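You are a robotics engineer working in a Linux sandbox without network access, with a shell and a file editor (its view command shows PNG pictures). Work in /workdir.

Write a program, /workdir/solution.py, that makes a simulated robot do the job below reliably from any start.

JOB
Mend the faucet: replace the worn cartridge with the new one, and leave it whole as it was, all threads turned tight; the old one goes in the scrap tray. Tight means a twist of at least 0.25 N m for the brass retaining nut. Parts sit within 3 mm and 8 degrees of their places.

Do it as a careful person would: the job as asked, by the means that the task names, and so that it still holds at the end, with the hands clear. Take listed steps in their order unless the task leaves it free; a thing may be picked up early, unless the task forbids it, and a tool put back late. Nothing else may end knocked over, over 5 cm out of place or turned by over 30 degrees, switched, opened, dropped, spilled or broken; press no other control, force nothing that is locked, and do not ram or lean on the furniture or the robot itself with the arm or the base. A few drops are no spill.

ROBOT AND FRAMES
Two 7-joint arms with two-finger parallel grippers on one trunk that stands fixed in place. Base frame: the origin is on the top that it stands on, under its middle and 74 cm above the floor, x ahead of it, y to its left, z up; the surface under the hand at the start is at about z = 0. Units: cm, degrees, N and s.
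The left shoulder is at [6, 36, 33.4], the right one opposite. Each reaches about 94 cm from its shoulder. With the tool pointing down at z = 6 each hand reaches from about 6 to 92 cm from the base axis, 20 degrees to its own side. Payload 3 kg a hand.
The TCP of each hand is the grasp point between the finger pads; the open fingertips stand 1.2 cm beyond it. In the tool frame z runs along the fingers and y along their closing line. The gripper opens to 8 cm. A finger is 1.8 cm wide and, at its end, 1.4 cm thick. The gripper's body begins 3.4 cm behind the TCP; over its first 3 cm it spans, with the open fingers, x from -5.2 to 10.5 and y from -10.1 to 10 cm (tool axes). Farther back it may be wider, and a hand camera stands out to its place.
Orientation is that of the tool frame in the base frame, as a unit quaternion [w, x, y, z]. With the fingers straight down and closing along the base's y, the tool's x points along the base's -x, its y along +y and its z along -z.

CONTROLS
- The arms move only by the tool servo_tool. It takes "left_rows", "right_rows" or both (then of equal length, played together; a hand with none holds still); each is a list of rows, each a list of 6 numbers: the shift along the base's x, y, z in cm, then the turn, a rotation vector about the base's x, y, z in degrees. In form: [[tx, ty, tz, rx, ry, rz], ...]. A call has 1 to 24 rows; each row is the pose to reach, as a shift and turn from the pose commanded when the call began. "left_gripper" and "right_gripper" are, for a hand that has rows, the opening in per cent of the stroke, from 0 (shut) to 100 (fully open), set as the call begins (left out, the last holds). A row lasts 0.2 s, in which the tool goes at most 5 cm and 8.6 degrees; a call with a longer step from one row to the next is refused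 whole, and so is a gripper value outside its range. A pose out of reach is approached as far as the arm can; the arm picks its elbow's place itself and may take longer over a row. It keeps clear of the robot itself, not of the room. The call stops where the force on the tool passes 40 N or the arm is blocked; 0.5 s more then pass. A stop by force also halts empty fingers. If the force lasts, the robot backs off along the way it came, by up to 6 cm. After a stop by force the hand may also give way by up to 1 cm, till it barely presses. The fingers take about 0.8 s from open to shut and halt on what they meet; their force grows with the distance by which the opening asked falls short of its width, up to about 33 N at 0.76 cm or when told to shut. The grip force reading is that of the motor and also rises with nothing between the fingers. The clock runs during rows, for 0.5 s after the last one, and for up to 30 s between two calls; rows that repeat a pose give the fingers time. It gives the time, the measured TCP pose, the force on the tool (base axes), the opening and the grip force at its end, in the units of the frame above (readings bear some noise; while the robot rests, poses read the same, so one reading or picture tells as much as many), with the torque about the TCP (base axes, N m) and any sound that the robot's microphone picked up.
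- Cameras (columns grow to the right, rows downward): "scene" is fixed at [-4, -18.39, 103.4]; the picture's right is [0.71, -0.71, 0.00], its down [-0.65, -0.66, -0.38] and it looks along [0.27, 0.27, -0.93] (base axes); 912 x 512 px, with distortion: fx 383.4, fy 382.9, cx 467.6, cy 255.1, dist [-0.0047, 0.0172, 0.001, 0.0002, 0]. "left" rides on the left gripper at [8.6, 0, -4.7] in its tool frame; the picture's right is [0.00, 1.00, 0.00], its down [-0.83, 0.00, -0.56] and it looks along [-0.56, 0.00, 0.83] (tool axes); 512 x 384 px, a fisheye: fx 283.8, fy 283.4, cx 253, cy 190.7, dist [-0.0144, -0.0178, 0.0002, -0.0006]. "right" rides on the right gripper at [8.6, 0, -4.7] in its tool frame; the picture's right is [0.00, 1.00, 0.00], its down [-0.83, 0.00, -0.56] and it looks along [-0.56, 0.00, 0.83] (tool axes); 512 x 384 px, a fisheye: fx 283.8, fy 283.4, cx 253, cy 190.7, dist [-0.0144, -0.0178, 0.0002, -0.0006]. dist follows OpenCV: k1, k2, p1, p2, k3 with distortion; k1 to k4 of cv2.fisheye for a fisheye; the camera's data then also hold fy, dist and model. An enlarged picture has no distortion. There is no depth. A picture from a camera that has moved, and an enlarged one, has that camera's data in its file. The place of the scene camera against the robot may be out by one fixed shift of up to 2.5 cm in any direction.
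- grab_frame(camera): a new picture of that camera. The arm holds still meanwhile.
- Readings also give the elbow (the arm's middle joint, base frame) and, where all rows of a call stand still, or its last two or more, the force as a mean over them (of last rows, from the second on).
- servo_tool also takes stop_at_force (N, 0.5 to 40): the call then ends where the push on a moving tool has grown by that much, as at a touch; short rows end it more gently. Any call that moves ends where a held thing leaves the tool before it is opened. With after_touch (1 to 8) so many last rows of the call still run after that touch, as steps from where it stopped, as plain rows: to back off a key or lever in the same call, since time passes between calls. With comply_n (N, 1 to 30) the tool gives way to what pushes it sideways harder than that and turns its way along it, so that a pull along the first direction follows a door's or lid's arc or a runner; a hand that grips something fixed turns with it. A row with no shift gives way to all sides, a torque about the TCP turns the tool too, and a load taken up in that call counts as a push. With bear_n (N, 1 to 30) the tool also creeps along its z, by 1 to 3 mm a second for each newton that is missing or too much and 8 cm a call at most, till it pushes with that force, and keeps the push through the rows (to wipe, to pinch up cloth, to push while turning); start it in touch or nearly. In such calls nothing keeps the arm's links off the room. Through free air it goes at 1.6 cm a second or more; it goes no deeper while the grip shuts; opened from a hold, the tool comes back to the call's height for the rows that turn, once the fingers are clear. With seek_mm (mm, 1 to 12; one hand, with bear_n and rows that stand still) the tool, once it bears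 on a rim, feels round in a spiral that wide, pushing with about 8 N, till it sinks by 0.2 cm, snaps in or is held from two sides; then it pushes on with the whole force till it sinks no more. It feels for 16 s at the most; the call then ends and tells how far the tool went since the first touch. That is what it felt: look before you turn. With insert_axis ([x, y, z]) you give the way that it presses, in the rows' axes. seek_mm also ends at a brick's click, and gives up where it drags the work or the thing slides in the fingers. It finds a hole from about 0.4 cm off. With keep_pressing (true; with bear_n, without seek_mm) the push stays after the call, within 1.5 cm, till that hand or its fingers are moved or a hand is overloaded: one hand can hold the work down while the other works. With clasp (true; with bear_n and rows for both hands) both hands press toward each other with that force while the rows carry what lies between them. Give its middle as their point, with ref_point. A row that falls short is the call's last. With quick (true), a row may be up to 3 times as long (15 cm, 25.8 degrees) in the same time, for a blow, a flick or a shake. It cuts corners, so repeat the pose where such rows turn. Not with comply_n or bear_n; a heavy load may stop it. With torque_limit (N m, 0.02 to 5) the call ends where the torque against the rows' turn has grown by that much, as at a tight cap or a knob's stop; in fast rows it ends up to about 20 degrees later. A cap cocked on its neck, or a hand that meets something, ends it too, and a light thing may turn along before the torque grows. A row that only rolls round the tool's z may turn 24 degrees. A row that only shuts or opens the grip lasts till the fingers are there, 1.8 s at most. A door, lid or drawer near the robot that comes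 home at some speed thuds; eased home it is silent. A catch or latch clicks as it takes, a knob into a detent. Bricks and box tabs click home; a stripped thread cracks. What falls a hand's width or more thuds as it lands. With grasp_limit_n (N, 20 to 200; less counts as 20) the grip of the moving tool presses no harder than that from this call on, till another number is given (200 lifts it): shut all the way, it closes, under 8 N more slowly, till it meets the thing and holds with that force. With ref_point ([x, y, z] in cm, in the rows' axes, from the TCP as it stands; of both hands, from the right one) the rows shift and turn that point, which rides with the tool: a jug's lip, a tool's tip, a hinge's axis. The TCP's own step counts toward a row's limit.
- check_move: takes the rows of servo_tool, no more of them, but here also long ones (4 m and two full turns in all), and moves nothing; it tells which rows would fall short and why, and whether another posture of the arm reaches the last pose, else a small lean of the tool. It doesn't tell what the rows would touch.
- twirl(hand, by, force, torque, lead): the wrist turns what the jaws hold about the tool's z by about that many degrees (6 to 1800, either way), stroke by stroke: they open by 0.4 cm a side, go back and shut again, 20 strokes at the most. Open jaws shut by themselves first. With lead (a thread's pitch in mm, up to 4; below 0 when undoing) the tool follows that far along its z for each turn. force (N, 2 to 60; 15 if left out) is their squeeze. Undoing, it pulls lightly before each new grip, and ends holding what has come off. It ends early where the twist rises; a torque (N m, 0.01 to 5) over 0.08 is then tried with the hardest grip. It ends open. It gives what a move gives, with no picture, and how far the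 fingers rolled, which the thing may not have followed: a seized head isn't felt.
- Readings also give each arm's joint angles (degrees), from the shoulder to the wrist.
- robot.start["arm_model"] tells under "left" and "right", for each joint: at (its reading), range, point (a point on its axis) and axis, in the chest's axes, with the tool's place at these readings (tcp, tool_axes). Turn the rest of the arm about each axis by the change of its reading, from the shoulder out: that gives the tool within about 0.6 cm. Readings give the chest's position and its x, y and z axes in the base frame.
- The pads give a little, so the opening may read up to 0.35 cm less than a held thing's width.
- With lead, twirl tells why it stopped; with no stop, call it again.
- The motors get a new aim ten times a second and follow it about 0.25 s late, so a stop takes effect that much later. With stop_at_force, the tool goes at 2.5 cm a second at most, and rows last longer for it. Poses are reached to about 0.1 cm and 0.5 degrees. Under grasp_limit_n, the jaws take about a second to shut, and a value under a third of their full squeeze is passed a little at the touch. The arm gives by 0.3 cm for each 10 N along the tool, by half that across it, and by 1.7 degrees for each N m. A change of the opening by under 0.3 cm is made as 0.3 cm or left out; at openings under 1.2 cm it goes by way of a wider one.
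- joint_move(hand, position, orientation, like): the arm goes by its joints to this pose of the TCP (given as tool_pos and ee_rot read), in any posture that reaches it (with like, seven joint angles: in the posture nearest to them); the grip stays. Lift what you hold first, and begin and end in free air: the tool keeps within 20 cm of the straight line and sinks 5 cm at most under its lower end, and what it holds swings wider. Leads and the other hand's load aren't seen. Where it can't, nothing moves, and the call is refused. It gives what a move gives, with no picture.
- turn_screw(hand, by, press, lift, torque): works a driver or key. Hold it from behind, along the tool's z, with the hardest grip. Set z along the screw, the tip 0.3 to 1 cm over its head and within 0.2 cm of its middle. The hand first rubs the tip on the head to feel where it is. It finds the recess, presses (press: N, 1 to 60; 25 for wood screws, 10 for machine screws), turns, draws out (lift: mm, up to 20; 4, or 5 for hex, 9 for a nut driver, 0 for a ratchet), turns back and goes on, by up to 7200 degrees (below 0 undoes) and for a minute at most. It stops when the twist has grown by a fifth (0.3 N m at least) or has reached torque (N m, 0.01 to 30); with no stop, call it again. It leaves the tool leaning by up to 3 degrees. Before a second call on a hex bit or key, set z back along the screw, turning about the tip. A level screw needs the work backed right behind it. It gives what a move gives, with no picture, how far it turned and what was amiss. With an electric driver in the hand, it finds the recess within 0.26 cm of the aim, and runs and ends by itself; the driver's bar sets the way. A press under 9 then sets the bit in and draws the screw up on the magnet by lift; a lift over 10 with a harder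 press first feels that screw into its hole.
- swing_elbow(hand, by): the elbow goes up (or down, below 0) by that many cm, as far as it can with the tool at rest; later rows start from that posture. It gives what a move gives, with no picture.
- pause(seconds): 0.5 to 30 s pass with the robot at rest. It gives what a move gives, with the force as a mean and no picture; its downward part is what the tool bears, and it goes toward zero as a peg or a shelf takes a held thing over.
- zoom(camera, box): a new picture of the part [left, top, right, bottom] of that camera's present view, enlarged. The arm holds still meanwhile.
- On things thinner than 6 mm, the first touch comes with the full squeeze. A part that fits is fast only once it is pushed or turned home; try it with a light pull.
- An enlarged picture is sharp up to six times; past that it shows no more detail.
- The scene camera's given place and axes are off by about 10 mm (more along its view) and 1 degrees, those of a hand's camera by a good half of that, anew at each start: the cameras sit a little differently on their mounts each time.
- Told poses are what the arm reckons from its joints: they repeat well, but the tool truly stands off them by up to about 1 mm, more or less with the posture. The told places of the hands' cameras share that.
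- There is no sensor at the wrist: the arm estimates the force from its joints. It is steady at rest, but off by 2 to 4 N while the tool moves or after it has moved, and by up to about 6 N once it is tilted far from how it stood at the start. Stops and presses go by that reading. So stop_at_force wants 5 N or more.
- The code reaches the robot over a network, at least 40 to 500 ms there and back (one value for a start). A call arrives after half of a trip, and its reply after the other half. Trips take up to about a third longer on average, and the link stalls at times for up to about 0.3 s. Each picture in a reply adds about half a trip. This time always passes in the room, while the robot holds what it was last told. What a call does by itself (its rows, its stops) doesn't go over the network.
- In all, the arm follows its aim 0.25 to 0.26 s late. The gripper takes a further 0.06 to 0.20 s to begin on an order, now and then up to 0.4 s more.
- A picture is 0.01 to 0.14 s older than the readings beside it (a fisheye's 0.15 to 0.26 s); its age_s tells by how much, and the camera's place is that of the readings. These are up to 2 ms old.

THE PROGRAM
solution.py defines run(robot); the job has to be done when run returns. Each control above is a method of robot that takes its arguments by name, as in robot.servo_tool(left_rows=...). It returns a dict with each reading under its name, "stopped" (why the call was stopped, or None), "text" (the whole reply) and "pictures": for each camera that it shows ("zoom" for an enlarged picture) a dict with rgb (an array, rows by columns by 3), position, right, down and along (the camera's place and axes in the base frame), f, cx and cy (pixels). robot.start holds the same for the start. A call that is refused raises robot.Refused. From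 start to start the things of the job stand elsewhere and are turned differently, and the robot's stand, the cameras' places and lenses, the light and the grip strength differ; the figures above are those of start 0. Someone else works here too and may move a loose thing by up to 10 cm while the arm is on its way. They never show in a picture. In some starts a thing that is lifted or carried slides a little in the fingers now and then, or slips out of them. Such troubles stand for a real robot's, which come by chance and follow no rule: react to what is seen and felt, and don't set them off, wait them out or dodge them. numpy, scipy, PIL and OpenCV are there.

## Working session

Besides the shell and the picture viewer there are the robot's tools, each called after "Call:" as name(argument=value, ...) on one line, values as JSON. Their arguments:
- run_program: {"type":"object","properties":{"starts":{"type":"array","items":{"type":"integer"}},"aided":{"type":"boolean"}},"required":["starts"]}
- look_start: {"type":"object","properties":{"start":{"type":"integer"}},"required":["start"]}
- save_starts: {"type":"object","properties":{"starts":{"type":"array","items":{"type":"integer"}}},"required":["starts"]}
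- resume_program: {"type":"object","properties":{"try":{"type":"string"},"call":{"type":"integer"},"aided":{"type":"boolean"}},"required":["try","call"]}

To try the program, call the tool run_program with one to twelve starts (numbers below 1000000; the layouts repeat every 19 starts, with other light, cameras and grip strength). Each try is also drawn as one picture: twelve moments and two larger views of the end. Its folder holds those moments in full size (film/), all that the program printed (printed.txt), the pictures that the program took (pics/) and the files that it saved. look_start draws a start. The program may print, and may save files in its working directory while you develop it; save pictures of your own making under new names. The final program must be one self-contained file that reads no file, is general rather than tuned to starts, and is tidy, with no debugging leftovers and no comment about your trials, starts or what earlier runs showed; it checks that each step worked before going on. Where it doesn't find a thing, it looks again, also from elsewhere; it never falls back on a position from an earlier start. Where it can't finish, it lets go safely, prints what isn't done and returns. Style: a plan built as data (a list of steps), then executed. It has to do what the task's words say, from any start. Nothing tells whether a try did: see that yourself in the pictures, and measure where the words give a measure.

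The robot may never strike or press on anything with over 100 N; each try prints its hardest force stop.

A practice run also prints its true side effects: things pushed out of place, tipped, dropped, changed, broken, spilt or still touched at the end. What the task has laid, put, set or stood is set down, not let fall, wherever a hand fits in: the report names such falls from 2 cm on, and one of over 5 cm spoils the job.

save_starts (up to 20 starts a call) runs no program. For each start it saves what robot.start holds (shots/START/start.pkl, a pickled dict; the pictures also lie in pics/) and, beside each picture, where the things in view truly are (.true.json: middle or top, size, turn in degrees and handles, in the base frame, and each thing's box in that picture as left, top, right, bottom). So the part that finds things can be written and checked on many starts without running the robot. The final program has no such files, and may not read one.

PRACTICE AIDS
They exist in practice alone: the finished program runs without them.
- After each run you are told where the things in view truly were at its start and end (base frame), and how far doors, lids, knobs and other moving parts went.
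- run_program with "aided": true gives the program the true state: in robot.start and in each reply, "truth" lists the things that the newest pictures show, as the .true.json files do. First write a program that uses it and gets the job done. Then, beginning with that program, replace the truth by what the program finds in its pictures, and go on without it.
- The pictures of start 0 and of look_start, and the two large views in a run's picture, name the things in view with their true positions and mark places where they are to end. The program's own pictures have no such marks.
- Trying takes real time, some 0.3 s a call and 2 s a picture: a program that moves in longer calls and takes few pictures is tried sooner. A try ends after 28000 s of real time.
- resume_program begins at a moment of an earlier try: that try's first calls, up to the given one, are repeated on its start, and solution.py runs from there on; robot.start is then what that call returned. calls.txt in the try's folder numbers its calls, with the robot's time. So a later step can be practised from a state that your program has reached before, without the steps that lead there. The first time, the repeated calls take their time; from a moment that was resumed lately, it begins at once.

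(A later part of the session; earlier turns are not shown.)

```bash
cd /workdir; ls; wc -l src/*.py; cat build.sh; cat resume.py; cat x_hand.py x_drop.py
```

```text
allmock.sh
an1.py
an2.py
an3.py
build.sh
bundle.py
col.py
debug.py
dev.py
e.py
e1.py
e2.py
e3.py
e4.py
e5.py
ed.py
kin.py
lg.sh
m0.txt
m1.txt
meas.py
meas2.py
mock.out
mock.py
pics
resume.py
runs
s0.txt
s1.txt
sheet.py
shots
show.py
solution.py
src
src_v1
src_v2
start0
stop.py
t1.py
t_back.py
t_f.py
t_h.py
t_l.py
t_map.py
t_probe.py
t_probe2.py
t_probe3.py
t_probe4.py
t_s.py
t_survey.py
t_v.py
t_why.py
v
x1.py
x2.py
x3.py
x_drop.py
x_hand.py
x_probe.py
xlib.py
   16 src/a_head.py
  211 src/b_geom.py
  218 src/c_vision.py
  141 src/d_things.py
  253 src/e_arm.py
  148 src/f_routes.py
  224 src/g_eyes.py
  215 src/h_grasps.py
  380 src/i_job.py
 1806 total
#!/bin/sh
# build.sh [d [extra.py]] : d adds the debug suffix
cd /workdir; cat src/[a-z]_*.py > solution.py
if [ "$1" = d ]; then cat debug.py >> solution.py; [ -n "$2" ] && cat "$2" >> solution.py; fi
python3 -c "import solution"; wc -l solution.py
import sys,glob,pickle,os
# resume.py RUN STEP [LAST_STEP] [extra.py]
d=glob.glob(f'/workdir/runs/{sys.argv[1]}*')[0]; st=pickle.load(open(f'{d}/state{sys.argv[2]}.pkl','rb'))
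last=int(sys.argv[3])+1 if len(sys.argv)>3 else 99
open('/workdir/stop.py','w').write(f'_STATE = {st!r}\nPLAN = PLAN[{sys.argv[2]}:{last}]\n'+(open(sys.argv[4]).read() if len(sys.argv)>4 else ''))
os.system('/workdir/build.sh d stop.py'); print('try',os.path.basename(d),'call',st['calls'])

def _flip(job, name):
    global second_holds
    keep = second_holds
    def under(name, grasp, width):
        for grip, hold in keep(name, grasp, width): pass
        kind = KINDS[name]; grip = kind.grips[0]
        first = [Solid(shape, grasp.inverse()) for shape in (fingers(round(width, 1)), HAND)]
        hand = np.r_[fingers(round(opening(grip), 1)).skin, fingers(grip.width).skin, HAND.skin]
        for angle in range(0, 360, 15):
            hold = Pose(grip.middle * UP, turn(rz=angle))
            if gap_to(first, hold(hand)).min() > 0.5: yield grip, hold
    second_holds = under
    try: job.move_to(name, job.planner.onto(name, job.planner.free_spots(), 0), job.hand_over)
    finally: second_holds = keep
def _topple(job, name):
    def fin(goal):
        arm = job.arm; arm.move([Pose(arm.pose.p - 1.5 * UP, arm.pose.R @ turn(ry=-35))]); arm.exit = arm.pose.moved(6 * UP); job.release(); job.recover()
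    job.move_to(name, job.planner.onto(name, job.planner.free_spots(), 0), fin)
def _pass(job, name):
    job.move_to(name, job.planner.onto(name, job.planner.free_spots(), 90), job.hand_over)
PLAN = [Step("shift lever", Job.shift, "lever"), Step("topple", _topple, "new cartridge"), Step("right it", Job.shift, "new cartridge"),
        Step("topple 2", _topple, "new cartridge"), Step("pass it", _pass, "new cartridge"),
        PLAN_ALL[6], Step("flip dome", _flip, "dome"), Step("shift dome", Job.shift, "dome"), PLAN_ALL[16]]
PLAN_ALL += PLAN; TRIES = 2


import random as _random
_rnd = _random.Random(); _drops = []
_leave = Job.leave
def _leave2(self):
    arm = self.arm; fresh = arm.held and arm.exit is not None and arm.exit.p[2] > arm.pose.p[2] + 1 and _picking
    _leave(self)
    if fresh and len(_drops) < 3 and arm.held not in _drops and _rnd.random() < {"new cartridge": .7, "worn cartridge": .45, "lever": .3}.get(arm.held, .15):
        _drops.append(arm.held); _log("  TEST DROP", arm.held)
        arm.move([Pose(arm.pose.p + [_rnd.uniform(-.5, .5), _rnd.uniform(-.5, .5), 0], arm.pose.R @ turn(ry=_rnd.choice([0, 8, -8])))])
        held, arm.held = arm.held, None; arm.open(min(8, arm.gripped + 1.2)); arm.held = held; arm.open(0)
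Job.leave = _leave2
_picking = []
_pick = Job.pick
def _pick2(self, name, transfer):
    _picking.append(1)
    try: return _pick(self, name, transfer)
    finally: _picking.clear()
Job.pick = _pick2
```

```bash
cd /workdir; cat src/a_head.py src/b_geom.py src/c_vision.py
```

```text
"""Replace the faucet's worn cartridge.

The parts are known by their shapes. The hand cameras are calibrated on the dots of the lever, every part is
found and measured in their pictures before it is gripped and again in the fingers, and every move is
checked against a model of the room and by the robot's own reach test.
"""
import re
from collections import namedtuple
from copy import copy
from functools import lru_cache
from itertools import islice, product, takewhile

import cv2
import numpy as np
from scipy.optimize import least_squares
from scipy.spatial.transform import Rotation


# ---------------------------------------------------------------- poses and shapes (cm, degrees)

UP = np.array([0.0, 0.0, 1.0])


def vec(*values):
    return np.array(values, float)


def unit(v):
    return v / np.maximum(np.linalg.norm(v, axis=-1, keepdims=True), 1e-9)


def turn(rx=0.0, ry=0.0, rz=0.0):
    return Rotation.from_rotvec([rx, ry, rz], degrees=True).as_matrix()


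def turn_of(matrix):
    return Rotation.from_matrix(matrix).as_rotvec(degrees=True)


def bearing(v):
    return float(np.degrees(np.arctan2(v[1], v[0])))


def wrap(angle, period=360.0):
    return (angle + period / 2) % period - period / 2


class Pose:
    """A rigid placement: the place p and the matrix R of the axes."""

    def __init__(self, p=(0, 0, 0), R=None):
        self.p = np.array(p, float)
        self.R = np.eye(3) if R is None else np.array(R, float)

    def __mul__(self, other):
        return Pose(self(other.p), self.R @ other.R)

    def __call__(self, points):
        return np.asarray(points, float) @ self.R.T + self.p

    def local(self, points):
        return (np.asarray(points, float) - self.p) @ self.R

    def inverse(self):
        return Pose(-self.p @ self.R, self.R.T)

    def moved(self, shift):
        return Pose(self.p + shift, self.R)

    @property
    def yaw(self):
        return bearing(self.R[:, 0])

    @property
    def lean(self):
        return float(np.degrees(np.arccos(np.clip(self.R[2, 2], -1, 1))))


def spread(a, b, pitch):
    """Points at about the given pitch on the line from a to b, and the line's direction at each."""
    count = max(1, int(np.linalg.norm(b - a) / pitch))
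    share = (np.arange(count)[:, None] + 0.5) / count
    return a + share * (b - a), np.tile(unit(b - a), (count, 1))


def joined(pairs):
    return tuple(np.concatenate(column) for column in zip(*pairs))


class Lathe:
    """A body turned about the z axis of its frame, round or with flat sides.

    The section is the polygon of its (radius, z) corners, given anticlockwise.
    """

    def __init__(self, *section, sides=0, frame=None):
        self.corners = np.array(section, float)
        self.runs = np.roll(self.corners, -1, axis=0) - self.corners
        self.outward = unit(self.runs)[:, ::-1] * [1, -1]
        self.surface = 2 * self.corners[:, 0] + self.runs[:, 0] > 0
        self.sides, self.frame = sides, frame or Pose()

    def gap(self, points):
        """About how far the points lie outside of it (below 0: inside)."""
        q = self.frame.local(points)
        r, z = np.hypot(q[..., 0], q[..., 1]), q[..., 2]
        if self.sides:
            half = np.pi / self.sides
            r = r * np.cos(np.arctan2(q[..., 1], q[..., 0]) % (2 * half) - half) / np.cos(half)
        nearest, inside = np.full(r.shape, np.inf), np.zeros(r.shape, bool)
        for (r0, z0), (dr, dz) in zip(self.corners[self.surface], self.runs[self.surface]):
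            share = np.clip(((r - r0) * dr + (z - z0) * dz) / (dr * dr + dz * dz), 0, 1)
            nearest = np.minimum(nearest, (r - r0 - share * dr) ** 2 + (z - z0 - share * dz) ** 2)
            if dz:
                inside ^= ((z0 > z) != (z0 + dz > z)) & (r < r0 + (z - z0) * dr / dz)
        return np.where(inside, -1, 1) * np.sqrt(nearest)

    def rim(self, radius, z, pitch):
        a = np.linspace(0, 2 * np.pi, self.sides or max(8, int(2 * np.pi * radius / pitch)), endpoint=False)
        points = np.c_[radius * np.cos(a), radius * np.sin(a), np.full(len(a), z)]
        if self.sides:
            return joined(spread(c, d, pitch) for c, d in zip(points, np.roll(points, -1, axis=0)))
        return points, np.c_[-np.sin(a), np.cos(a), 0 * a]

    def edges(self, eye, pitch):
        """Points and directions of its sharp rims and of its outline as seen from the eye."""
        eye, found = self.frame.local(eye), []
        away = np.hypot(eye[0], eye[1])
        for i, ((r, z), (dr, dz)) in enumerate(zip(self.corners, self.runs)):
            if r:
                points, along = self.rim(r, z, pitch)
                sight = np.c_[points[:, :2] @ eye[:2] / r - r, eye[2] - points[:, 2]]
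                before, after = self.outward[i - 1], self.outward[i]
                keep = (before @ after < 0.6) | ((sight @ before > 0) != (sight @ after > 0))
                found.append((points[keep], along[keep]))
            level = r + dr * (eye[2] - z) / dz if self.surface[i] and dz > 0 else np.inf
            for side in (-1, 1) if abs(level) < away else ():
                a = np.arctan2(eye[1], eye[0]) + side * np.arccos(level / away)
                if self.sides:
                    a = np.round(a * self.sides / (2 * np.pi)) * 2 * np.pi / self.sides
                out = vec(np.cos(a), np.sin(a), 0)
                found.append(spread(r * out + z * UP, (r + dr) * out + (z + dz) * UP, pitch))
        points, along = joined(found)
        return self.frame(points), along @ self.frame.R.T

    def skin(self, pitch):
        """Points all over its surface."""
        rims = [self.rim(max(r, 0.01), z, pitch)[0] for corner, run in zip(self.corners[self.surface], self.runs[self.surface])
                for r, z in np.linspace(corner, corner + run, 2 + int(np.linalg.norm(run) / pitch))[:-1]]
        return self.frame(np.concatenate(rims))


def tube(z0, z1, radius, bore=0.0, **more):
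    return Lathe((bore, z0), (radius, z0), (radius, z1), (bore, z1), **more)


def rod(a, b, radius):
    across = np.cross(UP, unit(b - a))
    tip = np.degrees(np.arccos(unit(b - a)[2]))
    return tube(0, np.linalg.norm(b - a), radius, frame=Pose(a, turn(*unit(across) * tip)))


class Box:
    """A block between two corners, in a frame of its own."""

    def __init__(self, low, high, frame=None):
        low, high = vec(*low), vec(*high)
        self.half = abs(high - low) / 2
        self.frame = (frame or Pose()) * Pose((low + high) / 2)

    def gap(self, points):
        d = abs(self.frame.local(points)) - self.half
        return np.linalg.norm(np.maximum(d, 0), axis=-1) + np.minimum(d.max(axis=-1), 0)

    def edges(self, eye, pitch):
        found = []
        for axis, s, t in product(range(3), (-1, 1), (-1, 1)):
            ends = [self.frame(np.roll([e, s, t], axis) * self.half) for e in (-1, 1)]
            found.append(spread(*ends, pitch))
        return joined(found)

    def skin(self, pitch):
        grid = np.array(list(product(*(np.linspace(-h, h, 2 + int(2 * h / pitch)) for h in self.half))))
        return self.frame(grid[np.isclose(abs(grid), self.half).any(axis=1)])


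class Shape:
    """Pieces that make up one rigid thing; its skin is a cloud of points on them."""

    def __init__(self, *pieces, pitch=0.6):
        self.pieces = pieces
        self.skin = np.concatenate([piece.skin(pitch) for piece in pieces])
        self.low, self.high = self.skin.min(axis=0), self.skin.max(axis=0)


Solid = namedtuple("Solid", "shape pose")


def gap_to(solids, points, limit=5.0):
    """The distance of each point from the nearest of the solids, up to the limit."""
    gaps = np.full(np.shape(points)[:-1], float(limit))
    for shape, pose in solids:
        q = pose.local(points)
        near = ((q > shape.low - limit) & (q < shape.high + limit)).all(axis=-1)
        if near.any():
            gaps[near] = np.min([gaps[near]] + [piece.gap(q[near]) for piece in shape.pieces], axis=0)
    return gaps


def in_sight(points, eye, solids):
    """Which of the points none of the solids hides from the eye."""
    centre, seen = points.mean(axis=0), np.ones(len(points), bool)
    radius = np.linalg.norm(points - centre, axis=1).max() + 1
    steps = np.r_[np.arange(0.06, 0.7, 0.08), np.arange(0.7, 6, 0.25), np.arange(6, np.linalg.norm(eye - centre), 0.8)]
    core = centre + unit(eye - centre) * steps[:, None]
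    for solid in solids:
        near = steps[gap_to([solid], core, radius) < radius]
        if len(near) and seen.any():
            rays = points[seen, None] + unit(eye - points[seen])[:, None] * near[:, None]
            seen[seen] = (gap_to([solid], rays, 0.05) > -0.015).all(axis=1)
    return seen


def grid(span, step):
    """The points of a square grid about the origin, as rows of x, y and 0."""
    line = np.arange(-round(span / step), round(span / step) + 1) * step
    return np.stack([*np.meshgrid(line, line), np.zeros((len(line), len(line)))], axis=-1).reshape(-1, 3)


# ---------------------------------------------------------------- pictures

def camera_of(picture):
    return Pose(picture["position"], np.c_[picture["right"], picture["down"], picture["along"]])


class View:
    """A picture with its camera; mount is the camera's true pose in the frame of its told one."""

    def __init__(self, picture, mount=None, grey=(0, 0), fingers=()):
        self.picture, self.told = picture, camera_of(picture)
        self.pose = self.told * (mount or Pose())
        self.rgb = np.asarray(picture["rgb"])
        self.size = vec(self.rgb.shape[1], self.rgb.shape[0])
        self.f = vec(picture["f"], picture.get("fy", picture["f"]))
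        self.centre = vec(picture["cx"], picture["cy"])
        self.fisheye = picture.get("model") == "fisheye"
        self.dist = picture.get("dist")
        self.grey, self.fingers = vec(*grey), list(fingers)
        self.tones, self.grains, self.veil = {}, {}, None

    def bend(self, angle):
        return angle * np.polyval([*self.dist[::-1], 1], angle * angle)

    def project(self, points):
        c = self.pose.local(points)
        if self.fisheye:
            off = np.maximum(np.hypot(c[..., 0], c[..., 1]), 1e-9)
            scale = self.bend(np.minimum(np.arctan2(off, c[..., 2]), 1.5)) / off
        else:
            scale = 1 / np.maximum(c[..., 2], 1e-3)
        return c[..., :2] * scale[..., None] * self.f + self.centre

    def cast(self, pixels, z):
        """The points at height z that the pixels show."""
        d = (np.asarray(pixels, float) - self.centre) / self.f
        if self.fisheye:
            off = np.maximum(np.linalg.norm(d, axis=-1, keepdims=True), 1e-9)
            angles = np.linspace(0, 1.4, 141)
            d = d * np.tan(np.interp(off, self.bend(angles), angles)) / off
        rays = np.concatenate([d, np.ones_like(d[..., :1])], axis=-1) @ self.pose.R.T
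        return self.pose.p + rays * (z - self.pose.p[2]) / np.minimum(rays[..., 2:], -0.05)

    def frames(self, pixels, margin=4):
        off = abs(pixels - (self.size - 1) / 2)
        inside = (off[..., 0] < self.size[0] / 2 - margin) & (off[..., 1] < self.size[1] / 2 - margin)
        return inside & (np.hypot(off[..., 0], off[..., 1]) < 280) if self.fisheye else inside

    def shows(self, pixels):
        """Which of the pixels lie in the picture and not under its veil."""
        if self.veil is None:
            return self.frames(pixels)
        columns, rows = np.moveaxis(np.clip(pixels, 0, self.size - 1).astype(int), -1, 0)
        return self.frames(pixels) & (self.veil[rows, columns] == 0)

    def veiled(self, solids):
        """The same view with a veil over the edges of these solids, lest they be taken for those of something else."""
        view = copy(self)
        view.veil = np.zeros(self.rgb.shape[:2], np.uint8)
        for solid in solids:
            points = outline(solid, self, 0.2, solids)[0]
            for point in points[self.frames(self.project(points))]:
                cv2.circle(view.veil, self.project(point).astype(int).tolist(), 1 + int(0.2 * self.scale(point)), 1, -1)
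        return view

    def scale(self, point):
        """Pixels per cm at that point."""
        c = self.pose.local(point)
        return self.f[0] / max(np.linalg.norm(c) if self.fisheye else c[2], 1.0)

    def tone(self, blur):
        """The smoothed picture on a logarithmic scale, on which shade leaves the contrasts as they are."""
        if blur not in self.tones:
            self.tones[blur] = np.log(cv2.GaussianBlur(self.rgb.astype(np.float32), (0, 0), blur) + 25)
        return self.tones[blur]

    def chroma(self):
        tone = self.tone(1.0)
        return tone[..., ::2] - tone[..., 1:2] - self.grey

    def tinted(self, colour):
        """Where the picture has that colour."""
        chroma = self.chroma()
        share = chroma @ unit(vec(*colour))
        return (share > 0.4 * np.hypot(*colour)) & (share > 0.87 * np.linalg.norm(chroma, axis=-1))

    def grain(self, blur):
        """The edges at that coarseness: strength up to 1, with their direction as the doubled angle."""
        if blur not in self.grains:
            down, across = np.gradient(self.tone(blur) * blur, axis=(0, 1))
            doubled = np.stack([(across ** 2 - down ** 2).sum(axis=-1), 2 * (across * down).sum(axis=-1)], axis=-1)
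            self.grains[blur] = doubled / (np.linalg.norm(doubled, axis=-1, keepdims=True) + 0.035 ** 2)
        return self.grains[blur]


def sample(image, pixels):
    """The image's values at the pixels, which come as rows by columns by 2."""
    return cv2.remap(image, pixels.astype(np.float32), None, cv2.INTER_LINEAR, borderMode=cv2.BORDER_REPLICATE)


def outline(solid, view, pitch, others=()):
    """The edges of the solid that the view's camera sees: points and directions in the base frame."""
    shape, pose = solid
    points, along = joined(piece.edges(pose.local(view.pose.p), pitch) for piece in shape.pieces)
    seen = in_sight(pose(points), view.pose.p, [solid, *others])
    return pose(points[seen]), along[seen] @ pose.R.T


def edge_normals(view, points, along):
    pixels = view.project(points)
    tangent = unit(view.project(points + 0.02 * along) - pixels)
    return pixels, np.stack([-tangent[..., 1], tangent[..., 0]], axis=-1)


def find_edges(view, pixels, normals, reach):
    """How far along its normal the picture's edge lies from each pixel, and how clear it is, up to 1."""
    offsets = np.arange(-np.ceil(reach) - 2, np.ceil(reach) + 3)
    tangents = normals[:, ::-1] * [1, -1]
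    line = pixels[:, None] + offsets[:, None] * normals[:, None]
    lines = [sample(view.tone(1.0), line + side * tangents[:, None]) for side in (-3, -1.5, 0, 1.5, 3)]
    profile = sum(lines) / len(lines)
    slope = np.linalg.norm(profile[:, 2:] - profile[:, :-2], axis=-1) / 2
    aslant = np.linalg.norm(lines[3] - lines[1], axis=-1)[:, 2:-2] / 3
    left, mid, right = slope[:, :-2], slope[:, 1:-1], slope[:, 2:]
    clear = np.where((mid >= left) & (mid > right), np.maximum(mid - aslant, 0), 0)
    merit = np.minimum(clear, 0.04 + 0.2 * clear) * np.exp(-0.5 * (offsets[2:-2] / reach) ** 2)
    best = np.argmax(merit, axis=1)[:, None]
    left, mid, right, clear = (np.take_along_axis(a, best, 1)[:, 0] for a in (left, mid, right, clear))
    nudge = np.clip(0.5 * (left - right) / np.minimum(left - 2 * mid + right, -1e-9), -0.5, 0.5)
    return offsets[2:-2][best[:, 0]] + nudge, np.clip((clear - 0.005) / 0.02, 0, 1)


def rate(views, solid, shifts, step, others=()):
    """How well the edges in the views agree with those of the solid, at each of the shifts."""
    total, counted, due = np.zeros(len(shifts)), np.zeros(len(shifts)), 0
    for view in views:
        points, along = outline(solid, view, 2.5 * step, others)
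        if len(points):
            normals = edge_normals(view, points, along)[1]
            doubled = np.c_[normals[:, 0] ** 2 - normals[:, 1] ** 2, 2 * normals[:, 0] * normals[:, 1]]
            pixels = view.project(points + shifts[:, None])
            blur = max(1.0, np.round(0.4 * step * view.scale(points[0])))
            shown = view.shows(pixels)
            total += (np.einsum("spk,pk->sp", sample(view.grain(blur), pixels), doubled) * shown).sum(axis=1)
            counted += shown.sum(axis=1)
            due = max(due, 0.8 * len(points))
    return total / np.maximum(counted, max(due, 1))


def search(views, shape, bundles, step, others=(), keep=4):
    """The likeliest poses of the shape; each bundle is a pose with the shifts from it that are to be tried."""
    found = []
    for pose, shifts in bundles:
        ratings = rate(views, Solid(shape, pose), shifts, step, others)
        found.append((ratings.max(), pose.moved(shifts[ratings.argmax()])))
    return [pose for _, pose in sorted(found, key=lambda item: -item[0])[:keep]]


Match = namedtuple("Match", "pose support")


def fit(views, solid, doubt, others=(), reach=0.3, axes=None):
    """Lay the solid's edges onto those in the views; support is the share of them that the views bear out.

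    Doubt is how far its pose may be off: in cm along and in degrees about each of the axes.
    """
    shape, guess = solid
    axes = np.eye(3) if axes is None else axes
    pivot = guess((shape.low + shape.high) / 2 * [0, 0, 1])
    pitch = np.linalg.norm(shape.high - shape.low) / 50

    def motion(change):
        rotation = turn(*(axes @ change[3:]))
        return Pose(pivot + axes @ change[:3] - rotation @ pivot, rotation)

    change, support = np.zeros(6), 0.0
    nudges = [motion(row) for row in np.eye(6) * 0.01]
    for window in reach * np.array([1, 0.7, 0.5, 0.35, 0.25, 0.18, 0.15]):
        slopes, misses, weights, backing = [], [], [], []
        for view in views:
            points, along = outline(Solid(shape, motion(change) * guess), view, pitch, [*others, *view.fingers])
            shown = view.shows(view.project(points))
            if shown.any():
                points, scale = points[shown], view.scale(pivot)
                pixels, normals = edge_normals(view, points, along[shown])
                width = max(2.5, window * scale)
                miss, clear = find_edges(view, pixels, normals, width)
                slopes.append(np.stack([((view.project(nudge(points)) - pixels) * normals).sum(axis=1)
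                                        for nudge in nudges], axis=1) / (0.01 * scale))
                misses.append(miss / scale)
                weights.append(clear / (1 + (2.5 * miss / width) ** 2) / np.hypot(0.04, 2 / scale) ** 2)
                backing.append(clear * (abs(miss) < max(1.5, 0.2 * reach * scale)))
        if sum(map(len, misses)) < 12:
            return Match(guess, 0.0)
        slopes, misses, weights, backing = map(np.concatenate, (slopes, misses, weights, backing))
        prior = np.diag(1 / np.square(doubt))
        change += np.linalg.solve(slopes.T * weights @ slopes + prior, slopes.T @ (weights * misses) - prior @ change)
        support = backing.sum() / (len(backing) + 5)
    return Match(motion(change) * guess, support)


def exposure(view, solid, others):
    """The share of the solid's outline that the view shows among the others."""
    points = outline(solid, view, 0.3)[0]
    return np.mean(view.shows(view.project(points)) & in_sight(points, view.pose.p, [*others, *view.fingers]))


def colour_share(views, solid, colour, others=()):
    """The share of the solid's first piece that has that colour, as far as the views show it."""
    hits = []
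    for view in views:
        points = solid.pose(solid.shape.pieces[0].skin(np.ptp(solid.shape.skin[:, 1]) / 20))
        pixels = view.project(points[in_sight(points, view.pose.p, [solid, *others, *view.fingers])])
        columns, rows = np.round(pixels[view.shows(pixels)]).astype(int).T
        hits.extend(view.tinted(colour)[rows, columns])
    return np.mean(hits) if hits else 0.0
```

```bash
cd /workdir; cat src/d_things.py src/e_arm.py
```

```text
# ---------------------------------------------------------------- the things
# A part's frame has its origin in the middle of its underside and, once it is seated, the faucet's axes.

RED, BLUE, GREEN = (0.83, -0.11), (-0.29, 0.31), (-0.59, -0.53)
BRASS, BROWN, WOOD = (0.24, -0.55), (0.26, -0.3), (0.18, -0.33)

LEVER = Shape(Lathe((0, 0), (1.9, 0), (1.9, 1.85), (1.82, 2.08), (1.6, 2.2), (0, 2.2)),
              Box((-8.4, -0.62, 1.3), (-1.7, 0.62, 2.15)),
              *(tube(2.1, 2.21, 0.275, frame=Pose((0, y, 0))) for y in (-0.6, 0.6)))
DOME = Shape(Lathe((2.75, 0), (3.0, 0), (3.0, 2.17), (2.85, 2.55), (2.5, 2.9), (2.0, 3.1), (1.33, 3.1), (1.33, 2.8),
                   (2.0, 2.8), (2.75, 2.2)))
NUT = Shape(Lathe((2.3, 0), (2.63, 0), (2.63, 2.5), (1.3, 2.5), (1.3, 2.1), (2.3, 2.1), sides=12))
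RING = Shape(tube(0, 1.0, 1.82, 1.22))
TAB = Box((-2.15, -0.25, 1.75), (-1.6, 0.25, 2.3))
CARTRIDGE = Shape(tube(0, 2.6, 1.76), tube(2.6, 4.7, 1.16), Box((-0.5, -0.5, 4.7), (0.5, 0.5, 6.8)), TAB)
BLOCK = Box((-4.75, -7.5, 0), (4.75, 7.5, 2))
FAUCET = Shape(BLOCK, tube(2, 2.3, 3.22), tube(2.3, 8.4, 2.56), rod(vec(0, 0, 6.5), vec(8.1, -20.1, 10.7), 1.1),
               Box((-1, -9.5, 0), (1, 9.5, 0.4)))
BARREL = Shape(tube(8.4, 10.7, 2.25, 1.81), Box((-2.23, -0.35, 10.15), (-1.8, 0.35, 10.7)))
TRAY_FLOOR = Box((-5, -6, 0), (5, 6, 0.4))
TRAY = Shape(TRAY_FLOOR, *(Box((5 * s, -6, 0), (4.7 * s, 6, 3)) for s in (-1, 1)),
             *(Box((-5, 6 * s, 0), (5, 5.7 * s, 3)) for s in (-1, 1)))
PAGE = Pose((-9.65, 0, 0), turn(ry=30))
LEAFLET = Shape(Box((0, -21, 0), (0.02, 21, 30.6), PAGE), pitch=3)
ROUND_LEAFLET = Shape(Box((-0.7, -22, -1), (5, 22, 31.5), PAGE), Box((0, -22, 0), (10.5, 22, 18)), pitch=9)
WALLS = Shape(Box((48, -80, 0), (70, 80, 120)), Box((-50, 61, 0), (70, 80, 120)), pitch=99)
DOTS_HEIGHT, DOTS_APART, DOT_AREA = 16.1, 1.2, 0.24
THREAD_PITCH_MM = 1.5

UPRIGHT, ON_SIDE, UPSIDE_DOWN = turn(), turn(rx=90), turn(rx=180)
ROLLED = (turn(ry=90), turn(ry=90) @ turn(rz=45))

# z: the TCP's height on the upright part; middle: where to hold it otherwise; cost: how much worse than others it is;
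# flats: the turns that the fingers may have about the part, if it isn't round there; shoulder: the height of a wider
# piece below; x: how far off the part's axis it lies.
Grip = namedtuple("Grip", "z middle width cost flats shoulder x", defaults=(0, None, 0, 0))
STEM, NECK = Grip(6.1, 5.9, 1.0, 0, (0, 90, 180, 270), 4.7), Grip(4.0, 3.7, 2.3, 1.5, None, 2.6)
BODY, ENDS, FINGERTIPS = Grip(1.4, 1.1, 3.55, 3), Grip(3.4, 3.4, 6.8, 15), Grip(0, 0, 0)
HUB, HANDLE = Grip(1.4, 0.9, 3.8, 0, (180, 200, 160, 218, 142, 0, 20, 340, 38, 322)), Grip(1.7, 1.7, 1.24, 15, (180, 0), 0, -5)

# repeat: the turn after which it looks the same (0: round); ways: how it can lie; seat: its height in the faucet;
# mouth: the height at which it meets the close fit; guide: the thing that it is lined up with.
Kind = namedtuple("Kind", "shape colour repeat ways seat mouth guide grips", defaults=(None,) * 4)
KINDS = {
    "lever": Kind(LEVER, None, 360, (UPRIGHT, UPSIDE_DOWN, ON_SIDE, ON_SIDE.T), 13.9, 15.3, "dome", [HUB, HANDLE]),
    "dome": Kind(DOME, None, 0, (UPRIGHT, UPSIDE_DOWN, ON_SIDE), 10.4, 12.5, "nut", [Grip(1.8, 1.1, 6.0)]),
    "nut": Kind(NUT, BRASS, 30, (UPRIGHT, UPSIDE_DOWN, ON_SIDE @ turn(rz=15)), 10.0, 11.2, "barrel",
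                [Grip(2.2, 1.2, 5.15, 0, range(15, 360, 30))]),
    "ring": Kind(RING, GREEN, 0, (UPRIGHT, ON_SIDE), 11.1, 13.2, "new cartridge", [Grip(1.42, 0.5, 3.6)]),
    "worn cartridge": Kind(CARTRIDGE, BROWN, 360, (UPRIGHT, *ROLLED), 8.5, 10.7, "barrel", [STEM, NECK, BODY, ENDS]),
    "new cartridge": Kind(CARTRIDGE, BLUE, 360, (UPRIGHT, *ROLLED), 8.5, 10.7, "barrel", [STEM, NECK, BODY, ENDS]),
    "faucet": Kind(FAUCET, WOOD, 360, (UPRIGHT,)),
    "barrel": Kind(BARREL, BRASS, 360, (UPRIGHT,)),
    "tray": Kind(TRAY, RED, 180, (UPRIGHT,)),
    "leaflet": Kind(LEAFLET, None, 360, (UPRIGHT,)),
}
STACK = ("worn cartridge", "ring", "nut", "dome", "lever")


def middle_of(shape):
    return (shape.low + shape.high) / 2 * UP


def core_of(shape):
    """The middle of a part's main piece."""
    return shape.pieces[0].corners[:, 1].max() / 2 * UP


def resting(shape, R):
    """The shape turned by R, with its middle over the origin and its lowest point at height 0."""
    return Pose(-R @ middle_of(shape) * [1, 1, 0] - UP * (shape.skin @ R[2]).min(), R)


def rests(kind, way, step):
    """The poses of a thing that lies that way, turned in steps that move its ends by about the given one."""
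    pose = resting(kind.shape, way)
    period = kind.repeat if abs(way[2, 2]) > 0.5 else 360
    radius = np.linalg.norm(pose(kind.shape.skin)[:, :2], axis=1).max()
    count = max(1, int(np.ceil(np.radians(period) * radius / (3 * step))))
    return [Pose(R=turn(rz=period * k / count)) * pose for k in range(count)]


def cocked(kind):
    """The attitudes in which a part may have come to rest askew on the faucet."""
    tilts = range(15, {LEVER: 16, CARTRIDGE: 106}.get(kind.shape, 46), 15)
    spins = {LEVER: range(0, 360, 8), CARTRIDGE: (0, 45)}.get(kind.shape, (0,))
    return [turn(rz=side) @ turn(ry=tilt) @ turn(rz=spin) for tilt, spin in product(tilts, spins)
            for side in np.linspace(0, 360, int(22 * np.sin(np.radians(tilt))) + 1, endpoint=False)]


class Room:
    """What stands on the bench, as far as it is known, and the robot's own fixed parts."""

    def __init__(self):
        foot = Shape(tube(0, 7, 4.5), Box((-13, -2.8, 6.5), (7.4, 2.8, 9.2)), pitch=3)
        pole = Shape(rod(9 * UP, vec(-16.5, 0, 89), 2.2), pitch=3)
        base = Shape(Box((-15, -9, 0), (7.2, 9, 2.5)), tube(0, 21, 9.3), tube(21, 40, 7), pitch=3)
        self.fixed = [Solid(shape, Pose()) for shape in (foot, pole)]
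        self.fixed += [Solid(base, Pose((6, y, 0))) for y in (-36, 36)]
        self.poses = {}

    def solid(self, name):
        return Solid(ROUND_LEAFLET if name == "leaflet" else KINDS[name].shape, self.poses[name])

    def solids(self, *without):
        walls = [Solid(WALLS, Pose(self.poses["faucet"].p))] if "faucet" in self.poses else []
        return self.fixed + walls + [self.solid(name) for name in self.poses if name not in without]

    def things(self, *without):
        """The solids whose shapes are true enough to tell their edges in a picture."""
        return [self.solid(name) for name in self.poses if name not in ("leaflet", *without)]

    def middle(self, name):
        return self.poses[name](middle_of(KINDS[name].shape))

    def ground(self, places):
        """The height of what a part would lie on at each place."""
        heights = np.zeros(len(places))
        for name, slab in (("faucet", BLOCK), ("tray", TRAY_FLOOR)):
            if name in self.poses:
                over = slab.gap(self.poses[name].local(places) * [1, 1, 0] + 0.2 * UP) < 0
                heights[over] = 2 * slab.half[2]
        return heights

    def grounded(self, name, pose):
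        """The pose at the height at which the part's main piece lies on what is under it."""
        points = pose(KINDS[name].shape.pieces[0].skin(0.3))
        return pose.moved((self.ground(points.mean(axis=0)[None])[0] - points[:, 2].min()) * UP)

    def seat(self, name):
        return self.poses["faucet"].moved(KINDS[name].seat * UP)

    def on_faucet(self, name):
        offset = self.middle(name) - self.poses["faucet"].p
        return np.hypot(*offset[:2]) < 4 and offset[2] > 8

    def in_tray(self, name):
        points = self.poses["tray"].local(self.poses[name](KINDS[name].shape.skin))
        return (abs(points[:, :2]) < TRAY_FLOOR.half[:2] + 0.3).all() and points[:, 2].min() < 1.2


# ---------------------------------------------------------------- the arms

DOWN = turn(ry=180)
HIGH = 38.0
HAND = Shape(Box((-1.9, -10.1, -5.5), (1.9, 10.1, -3.5)), Box((-3.0, -10.3, -10.4), (3.0, 10.3, -5.5)),
             Box((7.6, -1.4, -7.8), (10.7, 1.4, -4.2)), Box((3, -0.6, -9.8), (8, 0.6, -6)),
             Box((-5.2, -1.8, -8.8), (-3, 1.8, -4.7)), pitch=1.0)
WRIST = Shape(tube(-28, -10.4, 5.0), Box((-3.3, -9.5, -16), (3.3, 9.5, -10.4)), pitch=2.0)
FOREARM = Shape(tube(-5.5, 12.5, 5, frame=Pose(R=turn(rx=-90))), Box((-4, 3, -11), (4, 11.5, 0)),
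                Box((-4, -3, -18), (4, 9.5, -11)), tube(-30, -18, 6), pitch=3)
ELBOW = Shape(tube(-11, 11, 6.5, frame=Pose(R=turn(rx=90))), pitch=4)
SHOULDER = ((0, -13), (5, -13), (5, -4), (8, 0), (8, 10), (5, 13), (0, 13))

# Each link as its offset across and its length along the arm; the ranges of the joints, less a margin.
UPPER_ARM, LOWER_ARM, TOOL_LINK = (8.25, 31.6), (-8.25, 38.4), (-8.8, 20.7)
LOWEST, HIGHEST = vec(-158, -94, -158, 40, -150, -28, -202), vec(158, 94, 158, 171, 150, 172, 112)
MIDDLE = (LOWEST + HIGHEST) / 2
CM_PER_DEGREE = vec(1.0, 1.0, 1.0, 0.8, 0.4, 0.5, 0.25)


class Setback(Exception):
    """Something didn't go as it should; the step may be tried again."""


class Refusal(Setback):
    """The robot wouldn't do what was asked, and nothing has moved."""


@lru_cache(maxsize=None)
def fingers(width):
    return Shape(*(box for s in (-1, 1) for box in (
        Box((-0.9, s * width / 2, -0.8), (0.9, s * (width / 2 + 1.4), 1.2)),
        Box((-1.1, s * (width / 2 + 0.8), -3.5), (1.1, s * (width / 2 + 2.6), -0.8)))))


def tilt_between(a, b):
    """The shortest turn from the direction a to the direction b, as a rotation vector."""
    return unit(np.cross(a, b)) * np.degrees(np.arccos(np.clip(a @ b, -1, 1)))


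def corner(a, b, opposite):
    """The angle between two sides of a triangle, in radians."""
    return np.arccos(np.clip((a * a + b * b - opposite * opposite) / (2 * a * b), -1, 1))


def dense(way, step, degrees=8.0):
    """The poses after the way's first one, on straight lines through its others, in steps no longer than given."""
    poses = []
    for a, b in zip(way, way[1:]):
        shift, swing = b.p - a.p, turn_of(b.R @ a.R.T)
        count = max(1, int(np.ceil(max(np.linalg.norm(shift) / step, np.linalg.norm(swing) / degrees))))
        poses += [Pose(a.p + share * shift, turn(*(share * swing)) @ a.R) for share in np.arange(1, count + 1) / count]
    return poses


class Arm:
    """One arm with its gripper and camera. It keeps its pose, and the pose of what it holds in the tool frame."""

    def __init__(self, robot, side):
        self.robot, self.side = robot, side
        self.sign = 1 if side == "right" else -1
        self.shoulder = vec(6, -36 * self.sign, 33.4)
        self.wide = View(robot.start["pictures"][side])
        self.mount, self.grey, self.lenses = Pose(), (0, 0), []
        self.held = self.grasp = self.gripped = self.exit = None
        self.barred = []
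        self.read(robot.start)
        self.pose = self.measured
        self.place_lens(self.wide.told)
        self.choose_rest(-38 * self.sign)

    def read(self, reply):
        self.reply = reply
        self.width, self.angles = reply[self.side + "_width"], vec(*reply[self.side + "_joint angles"])
        w, x, y, z = reply[self.side + "_ee_rot"]
        self.measured = Pose(reply[self.side + "_tool_pos"], Rotation.from_quat([x, y, z, w]).as_matrix())

    def place_lens(self, told):
        """Average the camera's told place on the tool; from it, a picture tells the tool's pose without noise."""
        self.lenses.append(self.measured.inverse() * told)
        self.lens = Pose(np.mean([lens.p for lens in self.lenses], axis=0),
                         Rotation.from_matrix([lens.R for lens in self.lenses]).mean().as_matrix())

    def look(self, point=None, radius=None):
        """A picture, once the arm has settled; with a point, an enlarged one of what lies within the radius about it."""
        self.order(self.robot.pause, seconds=0.5)
        if point is None:
            picture = self.robot.grab_frame(camera=self.side)["pictures"][self.side]
        else:
            self.wide.pose = self.pose * self.lens * self.mount
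            half = np.clip(radius * self.wide.scale(point), 43, 180)
            centre = np.clip(self.wide.project(point), half, self.wide.size - 1 - half)
            box = np.r_[centre - half, centre + half].tolist()
            picture = self.robot.zoom(camera=self.side, box=box)["pictures"]["zoom"]
        self.place_lens(camera_of(picture))
        self.pose = camera_of(picture) * self.lens.inverse()
        own = [Solid(fingers(round(self.width, 1)), self.pose), Solid(Shape(HAND.pieces[0], pitch=9), self.pose)]
        return View(picture, self.mount, self.grey, own + ([self.load()] if self.held else []))

    def load(self):
        return Solid(KINDS[self.held].shape, self.pose * self.grasp)

    def cargo(self):
        """What it holds as a solid in the tool frame, or None."""
        return Solid(KINDS[self.held].shape, self.grasp) if self.held else None

    def holds(self):
        return self.held is not None and self.width > self.gripped - 0.5

    def links(self, angles):
        """The frames of the elbow, of the forearm at the wrist, and of the tool at these joint angles."""
        j1, j2, j3, j4, j5, j6, j7 = angles * self.sign ** np.arange(1, 8)
        upper_arm = Pose(self.shoulder, turn(rz=j1) @ turn(ry=j2) @ turn(rz=j3))
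        elbow = upper_arm * Pose((UPPER_ARM[0], 0, UPPER_ARM[1]), turn(ry=j4))
        wrist = elbow * Pose((LOWER_ARM[0], 0, LOWER_ARM[1]), turn(rz=j5))
        return elbow, wrist, wrist * Pose(R=turn(ry=j6)) * Pose((TOOL_LINK[0], 0, TOOL_LINK[1]), turn(rz=j7))

    def joints(self, pose):
        """The joint angles that reach the pose with the elbow on top, or None. The last joint's range is scanned."""
        j7 = np.radians(np.arange(LOWEST[6], HIGHEST[6]))
        cos, sin = np.cos(j7)[:, None], self.sign * np.sin(j7)[:, None]
        x6, y6, z6 = cos * pose.R[:, 0] - sin * pose.R[:, 1], sin * pose.R[:, 0] + cos * pose.R[:, 1], pose.R[:, 2]
        out = pose.p - TOOL_LINK[0] * x6 - TOOL_LINK[1] * z6 - self.shoulder
        span, upper, lower = np.linalg.norm(out, axis=1), np.hypot(*UPPER_ARM), np.hypot(*LOWER_ARM)
        j1, slope = np.arctan2(out[:, 1], out[:, 0]), np.arccos(out[:, 2] / span)
        j2 = slope - corner(span, upper, lower) - np.arctan2(*UPPER_ARM)
        j24 = slope + corner(span, lower, upper) - np.arctan2(*LOWER_ARM)
        y4 = np.c_[-np.sin(j1), np.cos(j1), 0 * j1]
        z4 = np.c_[np.cos(j1) * np.sin(j24), np.sin(j1) * np.sin(j24), np.cos(j24)]
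        j5 = np.arctan2((np.cross(y4, y6) * z4).sum(axis=1), (y4 * y6).sum(axis=1))
        j6 = np.arctan2(-(x6 * z4).sum(axis=1), z4 @ z6)
        angles = np.degrees(np.c_[self.sign * j1, j2, 0 * j1, j24 - j2, self.sign * j5, j6, j7])
        skew = (y6 * z4).sum(axis=1)
        fits = (skew[:-1] * skew[1:] <= 0) & ((angles >= LOWEST) & (angles <= HIGHEST)).all(axis=1)[:-1]
        return min(angles[:-1][fits], key=lambda found: abs(found[4]), default=None)

    def strain(self, pose):
        """How awkward the pose is for the arm: 0 if it is easy, infinite if it is out of reach."""
        angles = self.joints(pose)
        if angles is None:
            return np.inf
        margins = np.minimum(angles - LOWEST, HIGHEST - angles)
        return max(0, 12 - margins[3]) / 3 + max(0, 45 - margins[6]) / 20 + max(0, abs(angles[4]) - 60) / 20

    def swing(self, pose):
        """How far the joint that has to turn most is from the pose."""
        angles = self.joints(pose)
        return np.inf if angles is None else abs(angles - self.angles).max()

    def body(self, frames, width, load=None):
        """Points on the arm with its links at these frames, and on the load, which is a solid in the tool frame."""
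        elbow, wrist, tool = frames
        cloud = [fingers(round(width, 1)).skin, HAND.skin, WRIST.skin] + ([load.pose(load.shape.skin)] if load else [])
        return np.r_[tool(np.concatenate(cloud)), wrist(FOREARM.skin * [1, self.sign, 1]), elbow(ELBOW.skin)]

    def body_at(self, pose, width):
        angles = self.joints(pose)
        return None if angles is None else self.body((*self.links(angles)[:2], pose), width)

    def passage(self, stations, step):
        """The frames of the links as the joints go from station to station, about every step cm, or None."""
        ends = [self.angles if pose is self.pose else self.joints(pose) for pose in stations]
        if any(end is None for end in ends):
            return None
        return [self.links(angles) for a, b in zip(ends, ends[1:])
                for angles in np.linspace(a, b, 2 + int(np.max(abs(b - a) * CM_PER_DEGREE) / step))[1:]]

    def choose_rest(self, y):
        self.rest = Pose((45, y, HIGH + 17), turn(rz=45 * self.sign) @ DOWN)
        self.wait_at(self.rest)

    def wait_at(self, pose):
        """Set the solids that the arm makes for the other one while it waits at that pose."""
        angles = self.angles if pose is self.pose else self.joints(pose)
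        elbow, wrist, _ = self.links(angles)
        housing = Lathe(*SHOULDER, frame=Pose(self.shoulder, turn(rz=angles[0]) @ turn(rx=90)))
        limbs = Shape(housing, rod(self.shoulder, elbow.p, 8), rod(elbow.p, wrist.p, 8), pitch=9)
        self.solids = [Solid(limbs, Pose()), Solid(FOREARM, wrist * Pose(R=np.diag([1, self.sign, 1])))]
        self.solids += [Solid(shape, pose) for shape in (WRIST, HAND, fingers(round(self.width, 1)))]

    def rows(self, poses):
        rows, swing = [], np.zeros(3)
        for pose in poses:
            short = turn_of(pose.R @ self.pose.R.T)
            long = short - 360 * unit(short)
            swing = short if np.linalg.norm(short - swing) <= np.linalg.norm(long - swing) else long
            rows.append(np.r_[pose.p - self.pose.p, swing].tolist())
        return {self.side + "_rows": rows}

    def reaches(self, stations):
        """Whether the robot itself finds room for the arm all the way through the stations."""
        poses = [tool for _, _, tool in self.passage([self.pose, *stations], 22)]
        poses = poses[::-1 - len(poses) // 25][::-1]
        try:
            text = self.robot.check_move(**self.rows(poses))["text"]
        except self.robot.Refused:
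            return False
        self.barred += [poses[int(row) - 1] for row in re.findall(r"\(row (\d+): the arm would meet", text)]
        return "every row is in reach" in text

    def is_barred(self, pose):
        """Whether the robot has found itself in the way at about that pose."""
        return any(np.linalg.norm(pose.p - bar.p) < 3 and np.sum(pose.R * bar.R) > 2.8 for bar in self.barred)

    def order(self, control, **arguments):
        """Call one of the robot's controls and take the pose from its readings."""
        try:
            self.read(control(**arguments))
        except self.robot.Refused as refusal:
            raise Refusal(f"the robot refused: {refusal}") from refusal
        self.pose = self.measured
        if self.held and not self.holds():
            raise Setback(f"the {self.held} slipped out of the fingers")
        return self.reply

    def move(self, way, step=2.0, touch=None):
        """Follow the way. With touch (N), stop at a contact, and tell whether there was one."""
        poses = dense([self.pose, *way, way[-1]], step)
        guard = {"stop_at_force": touch} if touch else {}
        for first in range(0, len(poses), 22):
            rows = poses[first:first + 22]
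            reply = self.order(self.robot.servo_tool, **self.rows(rows), **guard)
            if reply["stopped"] and touch:
                return True
            miss = np.linalg.norm(self.measured.p - rows[-1].p)
            if reply["stopped"] or miss > 2 or "out of reach" in reply["text"] and miss > 0.5:
                raise Setback(f"the {self.side} arm fell short: {reply['stopped'] or 'out of reach'}")
            self.pose = rows[-1] if miss < 0.3 else self.measured
        return False

    def sweep(self, pose):
        """Go to the pose by the joints, so that the elbow ends on top; if that is refused, servo along the same arc."""
        x, y, z, w = Rotation.from_matrix(pose.R).as_quat().tolist()
        try:
            stopped = self.order(self.robot.joint_move, hand=self.side, position=pose.p.tolist(),
                                 orientation=[w, x, y, z], like=self.joints(pose).tolist())["stopped"]
        except Refusal:
            stopped = self.move([tool for _, _, tool in self.passage([self.pose, pose], 6)][:-1] + [pose], 3.0, 15)
        if stopped:
            raise Setback(f"the {self.side} arm was stopped on its way")

    def open(self, width):
        """Set the opening; 0 shuts the fingers on what lies between them."""
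        pose = self.pose
        self.order(self.robot.servo_tool, **self.rows([pose]), **{self.side + "_gripper": min(100.0, width * 12.5)})
        self.pose = pose

    def press(self, force, seek=None):
        """Push down with that force; with seek (mm), feel round for the hole first."""
        options = {"seek_mm": seek, "insert_axis": [0, 0, -1]} if seek else {}
        return self.order(self.robot.servo_tool, **self.rows([self.pose] * 8), bear_n=force, **options)
```

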